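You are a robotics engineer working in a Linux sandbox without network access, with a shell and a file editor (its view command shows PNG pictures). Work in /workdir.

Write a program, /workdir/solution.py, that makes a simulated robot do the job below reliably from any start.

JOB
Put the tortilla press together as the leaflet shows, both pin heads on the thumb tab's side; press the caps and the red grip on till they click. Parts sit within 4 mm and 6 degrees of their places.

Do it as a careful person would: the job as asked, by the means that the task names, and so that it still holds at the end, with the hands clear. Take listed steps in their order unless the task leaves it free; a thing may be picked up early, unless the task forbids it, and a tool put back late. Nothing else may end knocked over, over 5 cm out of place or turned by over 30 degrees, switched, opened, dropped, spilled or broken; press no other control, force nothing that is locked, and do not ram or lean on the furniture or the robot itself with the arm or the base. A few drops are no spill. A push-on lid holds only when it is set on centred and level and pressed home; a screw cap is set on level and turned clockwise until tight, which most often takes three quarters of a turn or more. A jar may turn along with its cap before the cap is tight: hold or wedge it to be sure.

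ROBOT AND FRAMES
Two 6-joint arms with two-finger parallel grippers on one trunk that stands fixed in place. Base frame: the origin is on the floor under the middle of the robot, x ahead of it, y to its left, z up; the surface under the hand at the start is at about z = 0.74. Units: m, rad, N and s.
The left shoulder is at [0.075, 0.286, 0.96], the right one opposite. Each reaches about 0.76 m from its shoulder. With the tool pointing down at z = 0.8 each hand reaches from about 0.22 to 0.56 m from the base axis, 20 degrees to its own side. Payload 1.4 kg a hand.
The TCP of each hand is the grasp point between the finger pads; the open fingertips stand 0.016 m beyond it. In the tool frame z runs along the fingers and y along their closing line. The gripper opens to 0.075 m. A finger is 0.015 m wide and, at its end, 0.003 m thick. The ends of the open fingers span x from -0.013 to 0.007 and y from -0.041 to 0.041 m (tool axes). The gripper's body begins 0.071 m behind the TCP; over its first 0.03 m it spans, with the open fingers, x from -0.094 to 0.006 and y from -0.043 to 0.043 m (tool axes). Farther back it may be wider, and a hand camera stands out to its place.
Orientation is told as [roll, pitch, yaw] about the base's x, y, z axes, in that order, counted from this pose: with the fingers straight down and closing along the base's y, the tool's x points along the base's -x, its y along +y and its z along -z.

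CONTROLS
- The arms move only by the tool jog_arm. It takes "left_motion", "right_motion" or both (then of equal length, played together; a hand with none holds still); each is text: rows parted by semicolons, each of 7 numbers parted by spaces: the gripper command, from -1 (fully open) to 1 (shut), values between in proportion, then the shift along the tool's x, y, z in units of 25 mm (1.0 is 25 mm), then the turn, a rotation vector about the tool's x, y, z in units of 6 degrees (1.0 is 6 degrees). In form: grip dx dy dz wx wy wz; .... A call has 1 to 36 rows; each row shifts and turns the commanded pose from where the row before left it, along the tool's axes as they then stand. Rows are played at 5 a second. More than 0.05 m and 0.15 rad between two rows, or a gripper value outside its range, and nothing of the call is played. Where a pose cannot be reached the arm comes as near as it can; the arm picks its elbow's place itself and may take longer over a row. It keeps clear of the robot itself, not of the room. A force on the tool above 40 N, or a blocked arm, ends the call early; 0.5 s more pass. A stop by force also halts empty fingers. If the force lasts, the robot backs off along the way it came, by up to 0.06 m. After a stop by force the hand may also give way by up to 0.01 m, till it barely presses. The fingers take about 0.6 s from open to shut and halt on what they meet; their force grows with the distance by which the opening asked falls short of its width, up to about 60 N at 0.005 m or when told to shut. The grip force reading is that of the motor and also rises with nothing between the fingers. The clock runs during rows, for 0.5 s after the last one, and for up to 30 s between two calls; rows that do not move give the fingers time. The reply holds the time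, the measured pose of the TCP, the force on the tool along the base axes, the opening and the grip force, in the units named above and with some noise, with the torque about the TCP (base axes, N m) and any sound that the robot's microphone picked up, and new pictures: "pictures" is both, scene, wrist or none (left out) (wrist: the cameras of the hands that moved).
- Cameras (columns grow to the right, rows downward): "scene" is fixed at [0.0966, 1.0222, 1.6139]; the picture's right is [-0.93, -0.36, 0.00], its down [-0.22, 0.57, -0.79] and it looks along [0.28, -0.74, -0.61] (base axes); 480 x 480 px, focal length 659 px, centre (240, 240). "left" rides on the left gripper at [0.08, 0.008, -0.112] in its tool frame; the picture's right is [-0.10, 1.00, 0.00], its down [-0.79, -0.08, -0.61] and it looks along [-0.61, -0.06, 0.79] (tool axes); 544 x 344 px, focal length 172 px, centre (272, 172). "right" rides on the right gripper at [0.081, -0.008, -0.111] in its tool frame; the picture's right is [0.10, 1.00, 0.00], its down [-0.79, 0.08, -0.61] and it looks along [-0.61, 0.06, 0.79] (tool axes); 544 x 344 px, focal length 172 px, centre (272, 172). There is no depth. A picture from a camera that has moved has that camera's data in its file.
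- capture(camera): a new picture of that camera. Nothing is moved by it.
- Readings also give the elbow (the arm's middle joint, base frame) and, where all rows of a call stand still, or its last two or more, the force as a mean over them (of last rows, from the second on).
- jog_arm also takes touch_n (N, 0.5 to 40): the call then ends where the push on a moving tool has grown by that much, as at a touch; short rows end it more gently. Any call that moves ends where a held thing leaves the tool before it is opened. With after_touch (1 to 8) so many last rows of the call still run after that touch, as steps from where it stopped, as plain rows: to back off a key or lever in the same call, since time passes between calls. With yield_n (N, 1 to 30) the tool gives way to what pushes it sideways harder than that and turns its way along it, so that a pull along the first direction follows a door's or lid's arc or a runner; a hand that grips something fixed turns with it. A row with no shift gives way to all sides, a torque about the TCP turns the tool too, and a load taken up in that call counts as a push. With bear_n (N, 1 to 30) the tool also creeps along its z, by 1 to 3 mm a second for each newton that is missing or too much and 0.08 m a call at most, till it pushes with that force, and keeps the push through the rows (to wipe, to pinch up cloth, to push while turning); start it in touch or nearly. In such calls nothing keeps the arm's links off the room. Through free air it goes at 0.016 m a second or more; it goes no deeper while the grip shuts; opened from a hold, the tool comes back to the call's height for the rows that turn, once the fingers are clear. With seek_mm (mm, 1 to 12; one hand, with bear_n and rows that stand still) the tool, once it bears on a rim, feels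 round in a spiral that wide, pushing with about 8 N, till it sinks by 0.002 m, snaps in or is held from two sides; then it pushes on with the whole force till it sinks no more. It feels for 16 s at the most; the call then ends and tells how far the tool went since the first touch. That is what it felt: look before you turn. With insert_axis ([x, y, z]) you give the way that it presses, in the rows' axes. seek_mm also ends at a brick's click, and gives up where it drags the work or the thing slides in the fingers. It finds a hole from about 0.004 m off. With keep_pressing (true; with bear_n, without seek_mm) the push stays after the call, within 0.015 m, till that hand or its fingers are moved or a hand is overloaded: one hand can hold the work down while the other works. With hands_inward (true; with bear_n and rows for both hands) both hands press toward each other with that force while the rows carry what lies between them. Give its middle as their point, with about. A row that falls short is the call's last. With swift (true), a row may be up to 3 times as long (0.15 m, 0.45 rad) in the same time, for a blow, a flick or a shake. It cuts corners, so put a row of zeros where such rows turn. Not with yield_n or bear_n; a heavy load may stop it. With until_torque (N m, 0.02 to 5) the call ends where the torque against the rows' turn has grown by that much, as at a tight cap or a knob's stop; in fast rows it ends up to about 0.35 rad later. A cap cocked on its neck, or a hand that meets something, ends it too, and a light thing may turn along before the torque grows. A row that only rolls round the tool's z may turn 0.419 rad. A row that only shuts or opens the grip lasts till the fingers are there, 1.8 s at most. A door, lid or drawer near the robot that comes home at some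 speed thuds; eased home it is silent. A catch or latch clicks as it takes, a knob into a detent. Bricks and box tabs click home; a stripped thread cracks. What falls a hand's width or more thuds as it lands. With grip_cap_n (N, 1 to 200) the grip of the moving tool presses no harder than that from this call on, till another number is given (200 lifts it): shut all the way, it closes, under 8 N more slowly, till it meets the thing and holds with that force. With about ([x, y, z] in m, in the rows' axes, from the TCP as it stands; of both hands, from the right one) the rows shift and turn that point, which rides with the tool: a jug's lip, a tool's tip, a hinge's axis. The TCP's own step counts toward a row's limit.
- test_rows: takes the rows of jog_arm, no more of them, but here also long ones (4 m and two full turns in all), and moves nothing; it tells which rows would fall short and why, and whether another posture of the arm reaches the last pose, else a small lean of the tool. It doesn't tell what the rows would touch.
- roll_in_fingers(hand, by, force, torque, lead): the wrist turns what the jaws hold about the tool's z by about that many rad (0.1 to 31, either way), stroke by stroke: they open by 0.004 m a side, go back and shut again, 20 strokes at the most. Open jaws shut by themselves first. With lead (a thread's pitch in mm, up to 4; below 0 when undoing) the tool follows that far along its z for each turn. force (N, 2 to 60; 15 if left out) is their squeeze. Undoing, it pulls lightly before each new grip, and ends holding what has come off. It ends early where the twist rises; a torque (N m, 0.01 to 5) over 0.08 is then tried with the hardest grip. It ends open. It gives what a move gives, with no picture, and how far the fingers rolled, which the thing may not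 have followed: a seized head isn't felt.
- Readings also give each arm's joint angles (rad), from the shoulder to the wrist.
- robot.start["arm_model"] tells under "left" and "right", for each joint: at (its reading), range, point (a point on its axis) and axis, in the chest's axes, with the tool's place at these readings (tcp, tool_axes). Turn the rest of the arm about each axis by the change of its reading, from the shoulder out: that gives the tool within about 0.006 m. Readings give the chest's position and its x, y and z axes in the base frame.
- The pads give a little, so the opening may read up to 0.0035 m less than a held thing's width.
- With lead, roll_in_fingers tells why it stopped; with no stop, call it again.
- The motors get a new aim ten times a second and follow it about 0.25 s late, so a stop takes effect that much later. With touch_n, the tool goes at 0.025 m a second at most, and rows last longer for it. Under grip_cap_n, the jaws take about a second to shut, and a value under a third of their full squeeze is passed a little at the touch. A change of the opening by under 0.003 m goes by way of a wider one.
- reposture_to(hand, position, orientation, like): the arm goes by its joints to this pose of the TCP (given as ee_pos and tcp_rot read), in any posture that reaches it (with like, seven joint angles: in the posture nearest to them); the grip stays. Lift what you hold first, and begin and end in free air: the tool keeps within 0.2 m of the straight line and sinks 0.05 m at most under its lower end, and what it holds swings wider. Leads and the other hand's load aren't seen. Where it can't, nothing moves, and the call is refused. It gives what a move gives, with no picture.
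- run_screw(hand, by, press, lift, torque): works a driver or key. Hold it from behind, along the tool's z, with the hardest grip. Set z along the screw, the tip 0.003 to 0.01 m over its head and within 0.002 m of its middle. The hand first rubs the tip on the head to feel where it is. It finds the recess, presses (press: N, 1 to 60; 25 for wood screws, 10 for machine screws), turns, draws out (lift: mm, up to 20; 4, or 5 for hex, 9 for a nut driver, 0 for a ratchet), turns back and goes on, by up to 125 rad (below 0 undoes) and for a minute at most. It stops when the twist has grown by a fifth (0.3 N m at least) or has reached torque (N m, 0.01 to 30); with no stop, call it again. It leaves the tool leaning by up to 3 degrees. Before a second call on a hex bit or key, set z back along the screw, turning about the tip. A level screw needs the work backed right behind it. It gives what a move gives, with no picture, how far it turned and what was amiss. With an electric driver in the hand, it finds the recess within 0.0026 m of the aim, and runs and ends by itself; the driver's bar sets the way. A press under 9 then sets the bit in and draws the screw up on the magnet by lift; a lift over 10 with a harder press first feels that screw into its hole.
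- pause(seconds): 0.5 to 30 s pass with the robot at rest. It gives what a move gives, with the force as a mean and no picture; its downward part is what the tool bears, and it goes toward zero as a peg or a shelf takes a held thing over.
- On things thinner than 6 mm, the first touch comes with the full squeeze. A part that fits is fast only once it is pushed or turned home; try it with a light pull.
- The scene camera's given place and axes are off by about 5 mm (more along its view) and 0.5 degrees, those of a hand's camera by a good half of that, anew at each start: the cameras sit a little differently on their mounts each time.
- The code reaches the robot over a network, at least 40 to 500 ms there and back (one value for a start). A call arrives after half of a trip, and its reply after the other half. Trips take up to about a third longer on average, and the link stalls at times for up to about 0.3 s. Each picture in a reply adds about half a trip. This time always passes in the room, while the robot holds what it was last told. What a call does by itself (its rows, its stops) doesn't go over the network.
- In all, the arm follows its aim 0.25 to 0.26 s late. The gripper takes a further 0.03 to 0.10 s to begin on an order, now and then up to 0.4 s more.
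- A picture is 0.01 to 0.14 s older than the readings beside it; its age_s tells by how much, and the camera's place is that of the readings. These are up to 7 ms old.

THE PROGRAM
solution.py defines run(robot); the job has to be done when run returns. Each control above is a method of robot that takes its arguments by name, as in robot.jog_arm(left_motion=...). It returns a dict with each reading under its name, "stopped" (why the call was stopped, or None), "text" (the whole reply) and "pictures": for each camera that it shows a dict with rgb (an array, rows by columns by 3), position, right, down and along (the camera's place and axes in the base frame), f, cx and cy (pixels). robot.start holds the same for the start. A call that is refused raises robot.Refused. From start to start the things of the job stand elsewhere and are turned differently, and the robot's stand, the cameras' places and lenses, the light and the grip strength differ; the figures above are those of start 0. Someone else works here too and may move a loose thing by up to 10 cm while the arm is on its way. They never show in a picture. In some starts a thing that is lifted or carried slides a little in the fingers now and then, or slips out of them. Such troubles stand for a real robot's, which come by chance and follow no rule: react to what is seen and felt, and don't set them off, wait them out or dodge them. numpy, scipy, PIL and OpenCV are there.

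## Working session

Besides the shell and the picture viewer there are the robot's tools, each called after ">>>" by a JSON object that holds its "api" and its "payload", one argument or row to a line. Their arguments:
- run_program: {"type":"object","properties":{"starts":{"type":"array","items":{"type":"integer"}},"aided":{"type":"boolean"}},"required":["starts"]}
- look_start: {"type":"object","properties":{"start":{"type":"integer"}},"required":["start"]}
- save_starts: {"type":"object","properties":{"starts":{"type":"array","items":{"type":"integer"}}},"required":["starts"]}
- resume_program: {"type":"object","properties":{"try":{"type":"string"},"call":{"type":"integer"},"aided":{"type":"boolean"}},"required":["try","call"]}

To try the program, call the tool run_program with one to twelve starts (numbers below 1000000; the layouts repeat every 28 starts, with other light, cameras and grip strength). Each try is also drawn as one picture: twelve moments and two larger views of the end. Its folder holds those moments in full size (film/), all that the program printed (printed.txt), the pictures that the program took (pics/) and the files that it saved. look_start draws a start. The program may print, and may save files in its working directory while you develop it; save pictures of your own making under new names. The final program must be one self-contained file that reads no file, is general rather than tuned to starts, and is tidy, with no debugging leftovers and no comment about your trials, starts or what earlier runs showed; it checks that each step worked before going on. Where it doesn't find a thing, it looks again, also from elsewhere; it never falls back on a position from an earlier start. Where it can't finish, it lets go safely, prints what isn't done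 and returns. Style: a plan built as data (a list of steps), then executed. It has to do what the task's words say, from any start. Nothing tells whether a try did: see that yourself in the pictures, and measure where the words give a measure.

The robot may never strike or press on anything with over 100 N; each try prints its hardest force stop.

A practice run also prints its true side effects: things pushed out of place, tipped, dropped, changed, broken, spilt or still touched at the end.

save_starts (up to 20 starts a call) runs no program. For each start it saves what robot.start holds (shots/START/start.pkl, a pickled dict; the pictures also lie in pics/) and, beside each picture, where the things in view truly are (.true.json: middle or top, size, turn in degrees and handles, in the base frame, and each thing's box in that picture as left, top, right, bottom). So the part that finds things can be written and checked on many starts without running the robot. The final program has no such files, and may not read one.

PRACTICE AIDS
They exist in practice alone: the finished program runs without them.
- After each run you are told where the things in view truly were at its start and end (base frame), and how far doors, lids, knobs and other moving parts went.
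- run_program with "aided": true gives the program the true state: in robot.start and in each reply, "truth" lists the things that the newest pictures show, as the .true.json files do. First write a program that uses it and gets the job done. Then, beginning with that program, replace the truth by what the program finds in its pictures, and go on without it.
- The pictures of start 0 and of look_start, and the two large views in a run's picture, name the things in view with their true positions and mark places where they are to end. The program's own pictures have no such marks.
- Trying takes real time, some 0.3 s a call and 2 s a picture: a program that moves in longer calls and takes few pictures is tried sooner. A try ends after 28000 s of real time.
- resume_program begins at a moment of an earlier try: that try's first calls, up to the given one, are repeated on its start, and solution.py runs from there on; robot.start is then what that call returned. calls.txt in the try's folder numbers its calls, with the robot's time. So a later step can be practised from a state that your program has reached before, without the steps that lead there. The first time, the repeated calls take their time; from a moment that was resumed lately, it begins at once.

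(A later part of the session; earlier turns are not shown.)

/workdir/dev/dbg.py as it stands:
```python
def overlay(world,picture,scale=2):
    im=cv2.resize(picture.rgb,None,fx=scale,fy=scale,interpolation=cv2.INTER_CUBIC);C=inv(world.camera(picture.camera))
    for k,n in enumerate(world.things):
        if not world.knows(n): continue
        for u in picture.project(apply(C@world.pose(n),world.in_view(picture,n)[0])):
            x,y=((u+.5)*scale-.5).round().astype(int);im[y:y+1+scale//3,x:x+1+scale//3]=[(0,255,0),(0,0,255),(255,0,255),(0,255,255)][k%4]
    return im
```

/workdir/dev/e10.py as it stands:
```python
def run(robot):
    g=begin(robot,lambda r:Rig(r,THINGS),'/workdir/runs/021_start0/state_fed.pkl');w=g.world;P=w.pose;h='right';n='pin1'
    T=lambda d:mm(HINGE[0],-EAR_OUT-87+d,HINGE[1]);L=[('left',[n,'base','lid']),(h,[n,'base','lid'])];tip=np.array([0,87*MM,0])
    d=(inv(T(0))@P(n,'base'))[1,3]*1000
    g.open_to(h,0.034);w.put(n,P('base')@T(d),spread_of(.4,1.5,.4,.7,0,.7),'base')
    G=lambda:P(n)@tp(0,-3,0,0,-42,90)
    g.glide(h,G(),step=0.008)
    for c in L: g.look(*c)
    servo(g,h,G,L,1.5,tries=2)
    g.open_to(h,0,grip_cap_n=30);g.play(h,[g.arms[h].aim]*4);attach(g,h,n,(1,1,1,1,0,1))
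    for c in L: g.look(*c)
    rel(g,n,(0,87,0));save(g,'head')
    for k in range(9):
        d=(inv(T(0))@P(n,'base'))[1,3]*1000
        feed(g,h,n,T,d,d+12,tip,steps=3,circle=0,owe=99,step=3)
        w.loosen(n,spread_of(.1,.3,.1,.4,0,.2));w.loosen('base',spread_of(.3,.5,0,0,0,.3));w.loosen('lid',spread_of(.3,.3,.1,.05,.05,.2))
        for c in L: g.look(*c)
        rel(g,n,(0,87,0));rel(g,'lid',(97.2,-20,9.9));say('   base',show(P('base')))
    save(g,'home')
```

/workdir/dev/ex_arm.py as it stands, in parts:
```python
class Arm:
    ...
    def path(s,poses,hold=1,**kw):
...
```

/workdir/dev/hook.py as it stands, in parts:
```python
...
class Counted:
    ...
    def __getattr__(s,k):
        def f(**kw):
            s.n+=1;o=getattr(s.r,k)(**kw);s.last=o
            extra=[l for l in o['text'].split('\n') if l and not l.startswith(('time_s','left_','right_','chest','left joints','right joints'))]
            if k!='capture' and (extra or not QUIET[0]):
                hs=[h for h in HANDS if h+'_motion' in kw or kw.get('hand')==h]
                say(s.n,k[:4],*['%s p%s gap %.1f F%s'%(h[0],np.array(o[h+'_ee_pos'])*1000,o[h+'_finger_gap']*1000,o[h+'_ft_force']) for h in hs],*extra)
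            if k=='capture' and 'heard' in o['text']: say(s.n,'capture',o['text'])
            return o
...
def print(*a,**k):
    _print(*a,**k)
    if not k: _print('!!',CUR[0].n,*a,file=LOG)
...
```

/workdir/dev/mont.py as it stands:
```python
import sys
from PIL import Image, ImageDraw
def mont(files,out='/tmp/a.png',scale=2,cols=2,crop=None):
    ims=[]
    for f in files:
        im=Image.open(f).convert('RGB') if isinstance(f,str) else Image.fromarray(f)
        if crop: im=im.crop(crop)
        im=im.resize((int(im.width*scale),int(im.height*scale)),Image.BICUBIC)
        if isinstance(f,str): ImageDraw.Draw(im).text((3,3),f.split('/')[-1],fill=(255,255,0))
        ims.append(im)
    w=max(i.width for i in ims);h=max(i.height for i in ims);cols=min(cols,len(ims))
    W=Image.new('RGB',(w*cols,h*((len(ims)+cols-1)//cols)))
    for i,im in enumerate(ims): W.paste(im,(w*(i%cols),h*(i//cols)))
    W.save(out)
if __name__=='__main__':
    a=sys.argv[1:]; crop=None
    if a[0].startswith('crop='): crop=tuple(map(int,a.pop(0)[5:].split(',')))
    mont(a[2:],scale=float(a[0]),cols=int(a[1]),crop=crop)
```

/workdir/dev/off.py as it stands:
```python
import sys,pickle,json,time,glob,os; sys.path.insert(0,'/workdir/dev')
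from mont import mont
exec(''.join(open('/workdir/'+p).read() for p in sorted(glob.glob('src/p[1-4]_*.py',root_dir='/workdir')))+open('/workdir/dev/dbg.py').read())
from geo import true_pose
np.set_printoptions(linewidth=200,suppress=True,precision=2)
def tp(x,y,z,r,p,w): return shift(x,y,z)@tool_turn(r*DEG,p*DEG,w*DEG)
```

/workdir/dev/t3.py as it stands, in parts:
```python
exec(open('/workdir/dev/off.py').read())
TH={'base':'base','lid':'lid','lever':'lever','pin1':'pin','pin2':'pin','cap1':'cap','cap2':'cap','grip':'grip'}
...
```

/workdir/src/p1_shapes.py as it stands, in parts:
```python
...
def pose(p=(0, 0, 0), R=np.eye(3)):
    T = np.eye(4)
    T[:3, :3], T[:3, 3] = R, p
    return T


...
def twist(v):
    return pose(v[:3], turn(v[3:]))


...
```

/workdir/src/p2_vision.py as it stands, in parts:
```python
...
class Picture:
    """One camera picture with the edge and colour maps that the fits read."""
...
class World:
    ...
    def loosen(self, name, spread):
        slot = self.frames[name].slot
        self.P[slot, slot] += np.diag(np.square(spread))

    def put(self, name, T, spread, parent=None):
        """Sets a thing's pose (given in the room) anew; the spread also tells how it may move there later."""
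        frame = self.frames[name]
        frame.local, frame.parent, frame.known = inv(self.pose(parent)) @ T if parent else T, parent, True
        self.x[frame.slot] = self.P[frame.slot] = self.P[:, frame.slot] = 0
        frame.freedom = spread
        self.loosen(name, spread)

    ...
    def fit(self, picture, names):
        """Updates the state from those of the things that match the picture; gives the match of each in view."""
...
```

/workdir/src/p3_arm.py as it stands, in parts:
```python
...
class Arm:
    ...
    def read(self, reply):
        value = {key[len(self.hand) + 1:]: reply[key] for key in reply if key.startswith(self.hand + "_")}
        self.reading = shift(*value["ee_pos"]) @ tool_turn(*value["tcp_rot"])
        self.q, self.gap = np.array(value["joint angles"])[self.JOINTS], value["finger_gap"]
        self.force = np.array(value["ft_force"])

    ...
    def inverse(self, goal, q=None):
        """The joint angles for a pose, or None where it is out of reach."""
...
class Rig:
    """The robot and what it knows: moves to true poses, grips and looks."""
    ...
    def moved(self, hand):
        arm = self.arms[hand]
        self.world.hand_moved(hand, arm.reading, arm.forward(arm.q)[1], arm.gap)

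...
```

View /tmp/a.png

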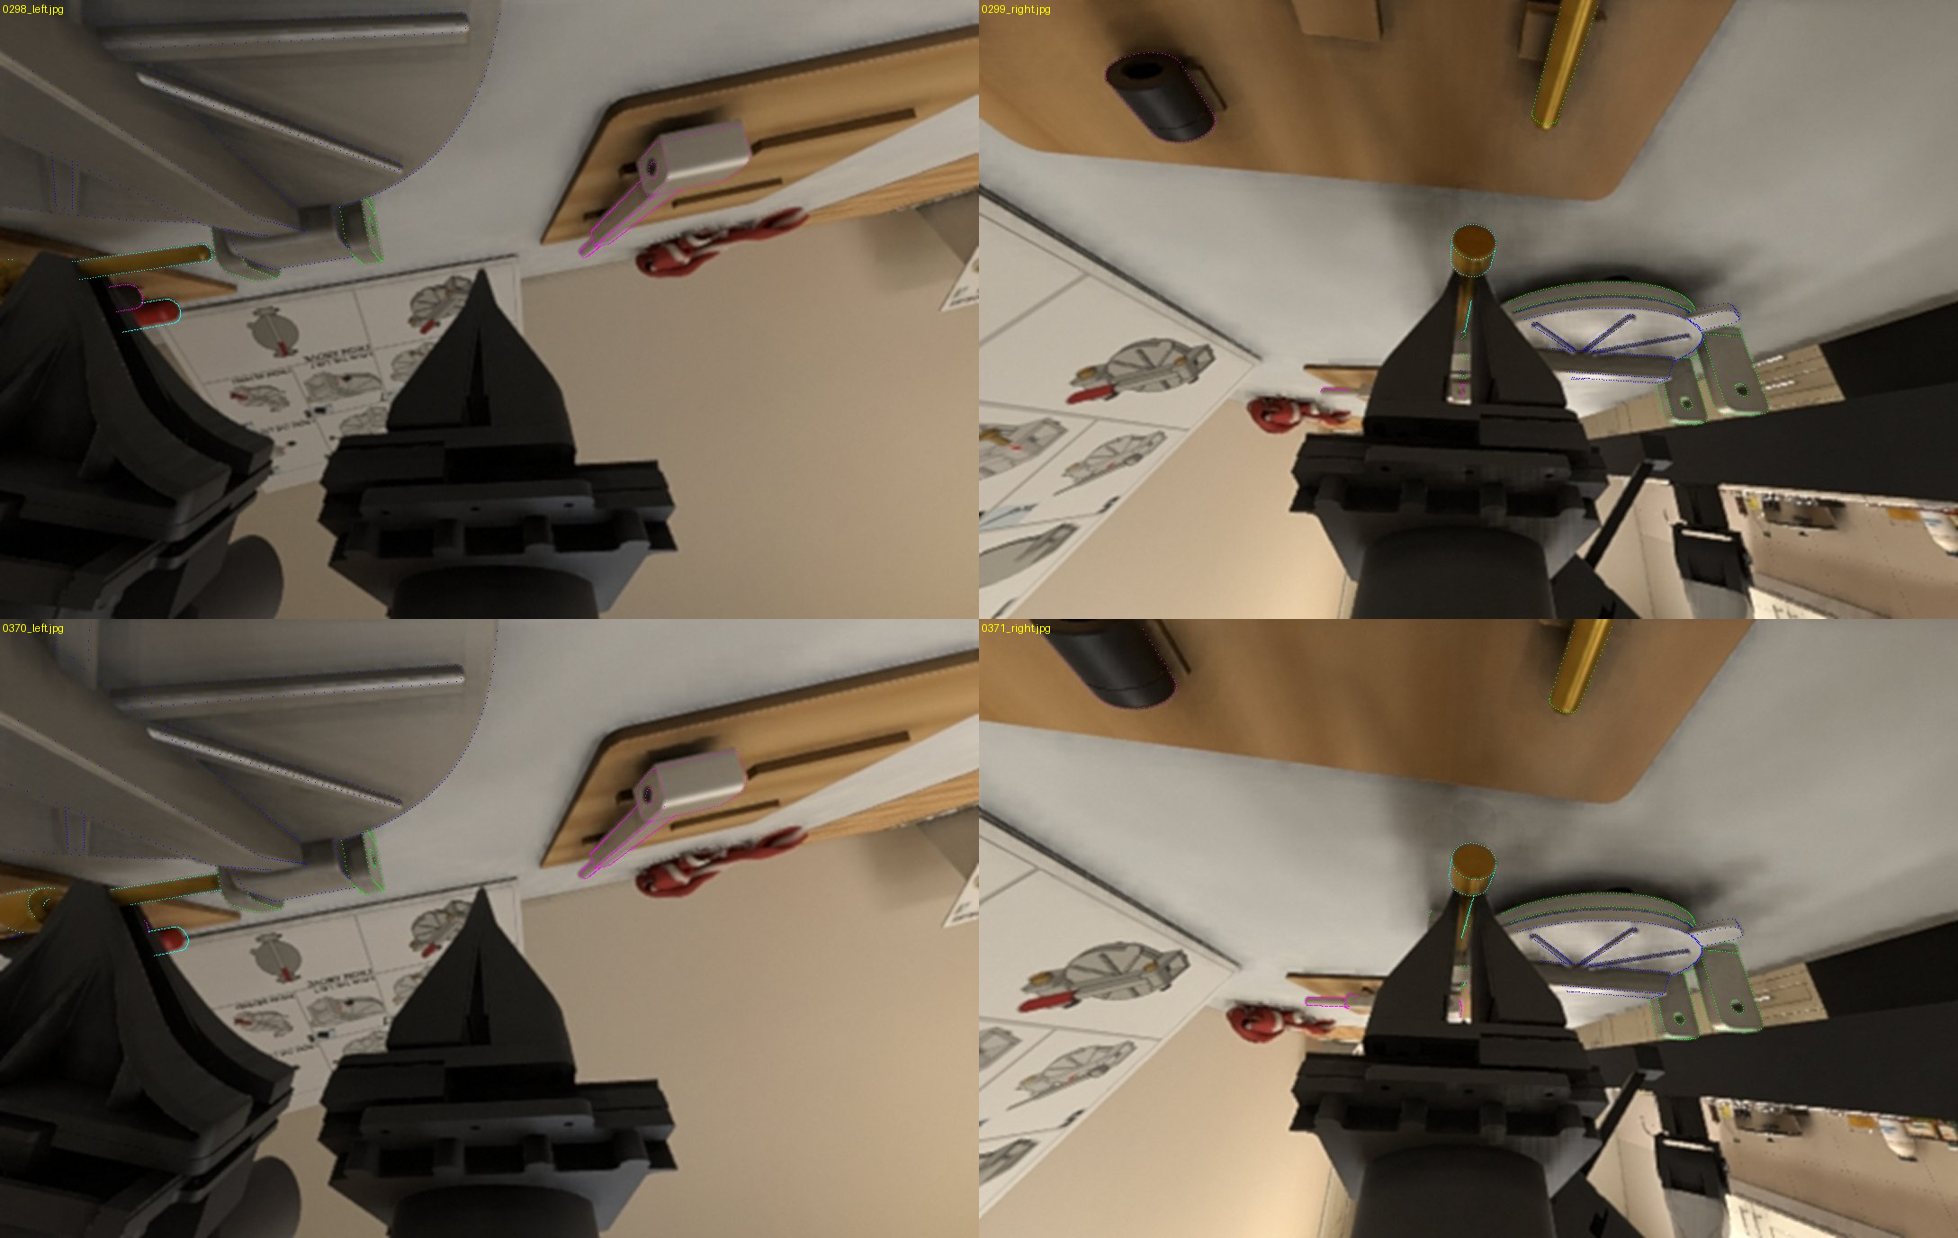

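```bash
cd /workdir; cat > dev/bl.py <<'E'
exec(open('/workdir/dev/off.py').read())
np.set_printoptions(precision=1)
def load(f):
    d=json.load(open(f.replace('.png','.json')));d['rgb']=cv2.imread(f)[:,:,::-1].copy();return d
def lags(run):
    L=[];f=open(run+'/lag.pkl','rb')
    while 1:
        try: L.append(pickle.load(f))
        except EOFError: return L
run='runs/021_start0';d=pickle.load(open('runs/021_start0/state_aligned.pkl','rb'))
class R: start=d['start']
g=Rig(R,{'base':'base','lid':'lid'});w=g.world;w.mount=d['mount']
names=list(d['frames']);X={n:d['x'][6*i:6*i+6] for i,n in enumerate(names)}
B=d['frames']['base'][0]@twist(X['base']);Lid=B@d['frames']['lid'][0]@twist(X['lid'])
w.x[w.frames['right joints'].slot]=X['right joints']
w.put('base',B,np.zeros(6));w.put('lid',Lid,np.zeros(6))
L=lags(run);ov=sorted(glob.glob(run+'/ov/*right*'));pics=sorted(glob.glob(run+'/pics/*_right.png'))[-len(ov):]
a=g.arms['right'];first=None
for o,f in zip(ov,pics):
    n=int(os.path.basename(o)[:3]);p=Picture('right',load(f));a.reading=p.given_pose@a.tool_in_camera;a.q=a.inverse(a.reading,np.array(d['arms']['right']['q']));g.moved('right')
    w.loosen('right',w.HAND_SPREAD*.7);t0=time.time();m=w.fit(p,['base','lid']);t=time.time()-t0
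    qt=a.inverse(w.pose('right'),a.q);dq=(qt-a.q)*1000;first=dq if first is None else first
    l=[e for e in L if e[0]<n and e[1]=='right']
    if not l: continue
    print(n,'dq',dq-first,'lag',(l[-1][4][-1]-l[-1][5])*1000,'q',(a.q-d['arms']['right']['q'])*1000,'%.2fs'%t)
E
OMP_NUM_THREADS=1 python3 dev/bl.py
```

```text
Traceback (most recent call last):
  File "/workdir/dev/bl.py", line 17, in <module>
    L=lags(run);ov=sorted(glob.glob(run+'/ov/*right*'));pics=sorted(glob.glob(run+'/pics/*_right.png'))[-len(ov):]
  File "/workdir/dev/bl.py", line 6, in lags
    L=[];f=open(run+'/lag.pkl','rb')
           ~~~~^^^^^^^^^^^^^^^^^^^^^
FileNotFoundError: [Errno 2] No such file or directory: 'runs/021_start0/lag.pkl'
```

```bash
cd /workdir; wc -l src/*.py dev/*.py solution.py; ls runs | tail -5
```

```text
   263 src/p1_shapes.py
   439 src/p2_vision.py
   267 src/p3_arm.py
   491 src/p4_job.py
    25 src/p5_run.py
    13 dev/an3.py
    12 dev/an5.py
    13 dev/an5b.py
    17 dev/an5c.py
    29 dev/ba.py
    42 dev/ba2.py
    25 dev/bl.py
     6 dev/build.py
     7 dev/dbg.py
    23 dev/e1.py
    20 dev/e10.py
    39 dev/e11.py
    24 dev/e12.py
    28 dev/e13.py
    11 dev/e2.py
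    53 dev/e3.py
    16 dev/e4.py
    14 dev/e5.py
    35 dev/e6.py
    23 dev/e7.py
    14 dev/e8.py
    17 dev/e9.py
    25 dev/err.py
    46 dev/ex.py
    38 dev/ex1.py
     9 dev/ex2.py
    10 dev/ex3.py
    37 dev/ex_arm.py
    17 dev/fing.py
    26 dev/fing2.py
    35 dev/geo.py
    98 dev/hook.py
    10 dev/lag.py
    34 dev/lib0.py
    18 dev/mont.py
    52 dev/obs.py
     8 dev/obs2.py
     6 dev/off.py
    18 dev/r1.py
    26 dev/r2.py
    23 dev/r3.py
     7 dev/r4.py
    15 dev/t1.py
    22 dev/t2.py
    23 dev/t3.py
    17 dev/t4.py
     1 dev/viewlist.py
    41 dev/views.py
   122 dev/vis.py
  1585 solution.py
  4335 total
023_start0
024_start0
025_start0
026_start0
027_start0
```

```bash
cd /workdir; cat src/p1_shapes.py
```

```text
"""Puts the tortilla press together as its leaflet shows.

Every part has an edge model. A Kalman filter fits these models to the pictures and so keeps the
poses of the parts and the true poses of the hands. The job is a list of steps (PLAN); each step
steers by the pictures, checks its result and tries again where it has to.
"""
from collections import namedtuple

import cv2
import numpy as np
from scipy.spatial import ConvexHull
from scipy.spatial.transform import Rotation

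MM = 0.001
DEG = np.pi / 180
TABLE = 0.74
UP = np.array([0.0, 0.0, 1.0])
HANDS = ("left", "right")
SIDE = {"left": 1, "right": -1}


class Trouble(Exception):
    """A step did not work as it should."""


class NotSeen(Trouble):
    def __init__(self, name):
        super().__init__(f"the {name} does not show where it was")
        self.name = name


class Slipped(Trouble):
    def __init__(self, hand, name):
        super().__init__(f"the {name} has slipped out of the {hand} hand")
        self.hand, self.name = hand, name


# ---------------------------------------------------------------- poses

def turn(vector):
    return Rotation.from_rotvec(vector).as_matrix()


def turn_of(R):
    return Rotation.from_matrix(R).as_rotvec()


def pose(p=(0, 0, 0), R=np.eye(3)):
    T = np.eye(4)
    T[:3, :3], T[:3, 3] = R, p
    return T


def shift(x=0.0, y=0.0, z=0.0):
    return pose((x, y, z))


def spin(x=0.0, y=0.0, z=0.0):
    return pose(R=turn([x, y, z]))


def twist(v):
    return pose(v[:3], turn(v[3:]))


def twist_of(T):
    return np.r_[T[:3, 3], turn_of(T[:3, :3])]


def inv(T):
    return pose(-T[:3, :3].T @ T[:3, 3], T[:3, :3].T)


def apply(T, points):
    return np.asarray(points) @ T[:3, :3].T + T[:3, 3]


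def adjoint(T):
    A = np.zeros((6, 6))
    A[:3, :3] = A[3:, 3:] = T[:3, :3]
    A[:3, 3:] = np.cross(T[:3, 3], T[:3, :3].T).T
    return A


def between(A, B, t):
    return A @ twist(t * twist_of(inv(A) @ B))


def heading(T):
    return np.arctan2(T[1, 0], T[0, 0])


def norm(v):
    return np.linalg.norm(v, axis=-1)


FINGERS_DOWN = spin(y=np.pi)


def tool_turn(roll, pitch, yaw):
    return spin(z=yaw) @ spin(y=pitch) @ spin(x=roll) @ FINGERS_DOWN


def mm(x=0.0, y=0.0, z=0.0):
    return shift(x * MM, y * MM, z * MM)


def degrees(x=0.0, y=0.0, z=0.0):
    return spin(x * DEG, y * DEG, z * DEG)


def tool_at(x, y, z, roll=0.0, pitch=0.0, yaw=0.0):
    """A pose of the tool, in mm and degrees."""
    return mm(x, y, z) @ tool_turn(roll * DEG, pitch * DEG, yaw * DEG)


def levelled(T):
    return shift(*T[:3, 3]) @ spin(z=heading(T))


# ---------------------------------------------------------------- shapes (in mm)

def circle(radius, n, centre=(0, 0)):
    a = np.arange(n) * 2 * np.pi / n
    return np.c_[np.cos(a), np.sin(a)] * radius + centre


def oblong(u0, u1, v0, v1, rounding=0):
    """A rectangle whose corners, counted from (u1, v1) anticlockwise, may be rounded."""
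    outline = []
    corners = ((u1, v1, 1, 1), (u0, v1, -1, 1), (u0, v0, -1, -1), (u1, v0, 1, -1))
    for k, ((u, v, su, sv), r) in enumerate(zip(corners, np.broadcast_to(rounding, 4))):
        a = (k + np.linspace(0, 1, 5 if r else 1)) * np.pi / 2
        outline.append(np.c_[u + r * (np.cos(a) - su), v + r * (np.sin(a) - sv)])
    return np.vstack(outline)


def lift_out(axis, outline, level):
    order = {"x": [2, 0, 1], "y": [0, 2, 1], "z": [0, 1, 2]}[axis]
    return np.c_[outline, np.full(len(outline), float(level))][:, order]


def prism(axis, outline, low, high, yaw=0, sharp=(True, True)):
    """A convex outline drawn out along an axis: its edges and its bounding planes.

    An edge is (start, end, normal of one face, normal of the other, whether it shows as a crease).
    """
    outline = np.asarray(outline, float)
    R = turn([0, 0, yaw * DEG])
    run = np.roll(outline, -1, 0) - outline
    N = lift_out(axis, np.c_[run[:, 1], -run[:, 0]] / norm(run)[:, None], 0) @ R.T
    along = lift_out(axis, [[0, 0]], 1)[0] @ R.T
    A, B = (lift_out(axis, outline, level) @ R.T * MM for level in (low, high))
    edges = []
    for i in range(len(outline)):
        edges += [(A[i - 1], A[i], N[i - 1], -along, sharp[0]), (B[i - 1], B[i], N[i - 1], along, sharp[1]),
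                  (A[i], B[i], N[i - 1], N[i], N[i - 1] @ N[i] < 0.8)]
    return edges, [np.r_[np.c_[N, (N * A).sum(1)], [[*along, high * MM], [*-along, -low * MM]]]]


def mouth(radius, centre, y, facing):
    """The rim of a bore along y."""
    P = lift_out("y", circle(radius, 16, centre), y) * MM
    normal = np.array([0.0, facing, 0.0])
    return [(P[i - 1], P[i], normal, normal, True) for i in range(16)], []


def depth_in(solids, points):
    """How deep each point lies in the nearest of the convex solids (below zero: outside)."""
    return np.max([(s[:, 3] - points @ s[:, :3].T).min(1) for s in solids], 0)


def hidden_by(solids, eye, points):
    rays, hidden = points - eye, np.zeros(len(points), bool)
    for s in solids:
        rate = rays @ s[:, :3].T
        t = (s[:, 3] - 0.2 * MM - s[:, :3] @ eye) / np.where(np.abs(rate) < 1e-12, 1e-12, rate)
        hidden |= np.where(rate < 0, t, 0).max(1).clip(0) < np.where(rate >= 0, t, 1).min(1).clip(max=1)
    return hidden


class Shape:
    """Points along the edges of a thing, its solids, the match that proves it, and where its colour must show."""

    def __init__(self, pieces, step, sure, colour=None, probes=()):
        a, b, n1, n2, crease = map(np.array, zip(*[e for edges, _ in pieces for e in edges]))
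        self.solids = [s for _, solids in pieces for s in solids]
        length = norm(b - a)
        count = np.maximum(1, np.round(length / (step * MM))).astype(int)
        i = np.repeat(np.arange(len(a)), count)
        t = np.concatenate([(np.arange(c) + 0.5) / c for c in count])
        self.points, self.spans = a[i] + (b - a)[i] * t[:, None], ((b - a) / count[:, None])[i]
        self.n1, self.n2, self.crease = n1[i], n2[i], crease[i]
        self.sure, self.colour, self.probes = sure, colour, np.array(probes, float) * MM
        self.middle = self.points.mean(0)

    def edges_facing(self, eye):
        view = eye - self.points
        view /= norm(view)[:, None]
        f1, f2 = (view * self.n1).sum(1), (view * self.n2).sum(1)
        return np.flatnonzero(((f1 > 0) != (f2 > 0)) | (self.crease & (f1 > 0.08) & (f2 > 0.08)))


# The base's frame lies on the table under the plate's middle; x runs to the lid's hinge, y to the caps.
EAR_IN, EAR_OUT = 21.2, 30.7
HINGE, PIVOT = (97.6, 30.0), (-97.1, 56.4)


def base_shape():
    pieces = [prism("z", circle(80, 96), 10.6, 19.5), prism("z", oblong(-113.1, 114.5, -EAR_OUT, EAR_OUT), 8.4, 16.3),
              prism("z", oblong(110.8, 114.5, -EAR_IN, EAR_IN), 16.3, 27.3)]
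    for low, high in ((-EAR_OUT, -EAR_IN), (EAR_IN, EAR_OUT)):
        for x0, x1, top, hole in ((-113.1, -81.2, 71.2, PIVOT), (82, 114.5, 44.7, HINGE)):
            pieces += [prism("y", oblong(x0, x1, 16.3, top, [6.6, 6.6, 0, 0]), low, high),
                       mouth(4.5, hole, low, -1), mouth(4.5, hole, high, 1)]
    return Shape(pieces, 2, 0.6)


def lid_shape():
    knuckle = np.r_[oblong(77, 108.8, 0, 21.4, 5.5)[:9], [(72.5, 7), (72.5, 0.6)], oblong(77, 108.8, 0, 21.4, 5.5)[15:]]
    pieces = [prism("z", circle(80, 96), 0.6, 7.3), prism("y", knuckle, -20.3, 20.3),
              prism("y", [(77, 7.3), (77, 15.5), (41.8, 24.7), (-64.2, 24.7), (-74.2, 7.3)], -7.3, 7.3),
              prism("z", oblong(79, 99.8, -11, 11, [6, 0, 0, 6]), 2.5, 7.3, yaw=-125)]
    pieces += [prism("z", oblong(12, 72.5, -1.5, 1.5), 7.3, 8.5, yaw=a, sharp=(False, False))
               for a in (-135, -90, -45, 45, 90, 135)]
    return Shape(pieces + [mouth(4.4, (97.2, 9.9), s * 20.3, s) for s in (-1, 1)], 2, 0.58)


def lever_shape():
    pieces = [prism("y", oblong(-12, 12, -11, 11, 5.5), -20.3, 20.3), prism("x", oblong(-7.5, 7.5, -10.1, 5.2), 12, 140.2),
              prism("x", circle(5.4, 24, (0, -1.2)), 140.2, 194.4)]
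    return Shape(pieces + [mouth(4.3, (0, 0), s * 20.3, s) for s in (-1, 1)], 1.5, 0.63)


# The small parts lie along y: a pin from its head, a cap and the grip from their open ends.
SHAPES = {
    "base": base_shape(), "lid": lid_shape(), "lever": lever_shape(),
    "pin": Shape([prism("y", circle(8.9, 24), 0, 12), prism("y", circle(3.9, 16), 12, 85.6, sharp=(True, False))],
                 1, 0.5, "brass", [(x, y, 0) for x in (-6, 6) for y in (3, 9)] + [(0, y, 0) for y in range(17, 85, 11)]),
    "cap": Shape([prism("y", circle(8.8, 24), 0, 15, sharp=(False, False))],
                 1, 0.7, "black", [(x, y, 0) for x in (-4, 4) for y in (4, 12)]),
    "grip": Shape([prism("y", circle(10.8, 24), 0, 67, sharp=(True, False)), mouth(6.3, (0, 0), 0, -1)],
                  1, 0.65, "red", [(x, y, 0) for x in (-5, 5) for y in (6, 25, 45, 62)]),
}

# A finger in the tool's frame, as (x, distance from its inner face, z).
FINGER_BACK = [(5, 3.9, 14), (5, 4.7, 10), (5, 6.6, 0), (5, 8.6, -10), (5, 12.7, -20), (5, 17, -30), (5, 21, -40), (5, 24.5, -50)]
FINGER_FRONT = [(-3, 0, 14), (-8.5, 0, 8), (-14, 0, 2), (-18.5, 0, -4.6), (-27, 0, -17.6), (-35, 0, -29.7)]


def finger_points(points, side, gap):
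    return np.array(points, float) * [MM, side * MM, MM] + [0, side * gap / 2, 0]


def hand_solids(gap):
    """Convex solids that cover the gripper, with a little to spare."""
    tip = [(7, -3.5, 17), (-5, -3.5, 16), (7, 5, 17), (-5, 5, 16)]
    knee = [(8, -3.5, -10), (-24, -3.5, -10), (8, 10, -10), (-24, 4, -10)]
    root = [(8, -3.5, -72), (-62, -3.5, -72), (8, 33, -72), (8, 28, -52), (-62, 8, -72)]
    hulls = [finger_points(part, side, gap) for side in (-1, 1) for part in (tip + knee, knee + root)]
    for x0, x1, y, z0, z1 in ((-94, 8, 44, -105, -64), (-76, -12, 32, -200, -105)):
        hulls.append(np.array([(x, s * y, z) for x in (x0, x1) for s in (-1, 1) for z in (z0, z1)]) * MM)
    return [ConvexHull(points).equations * [1, 1, 1, -1] for points in hulls]
```

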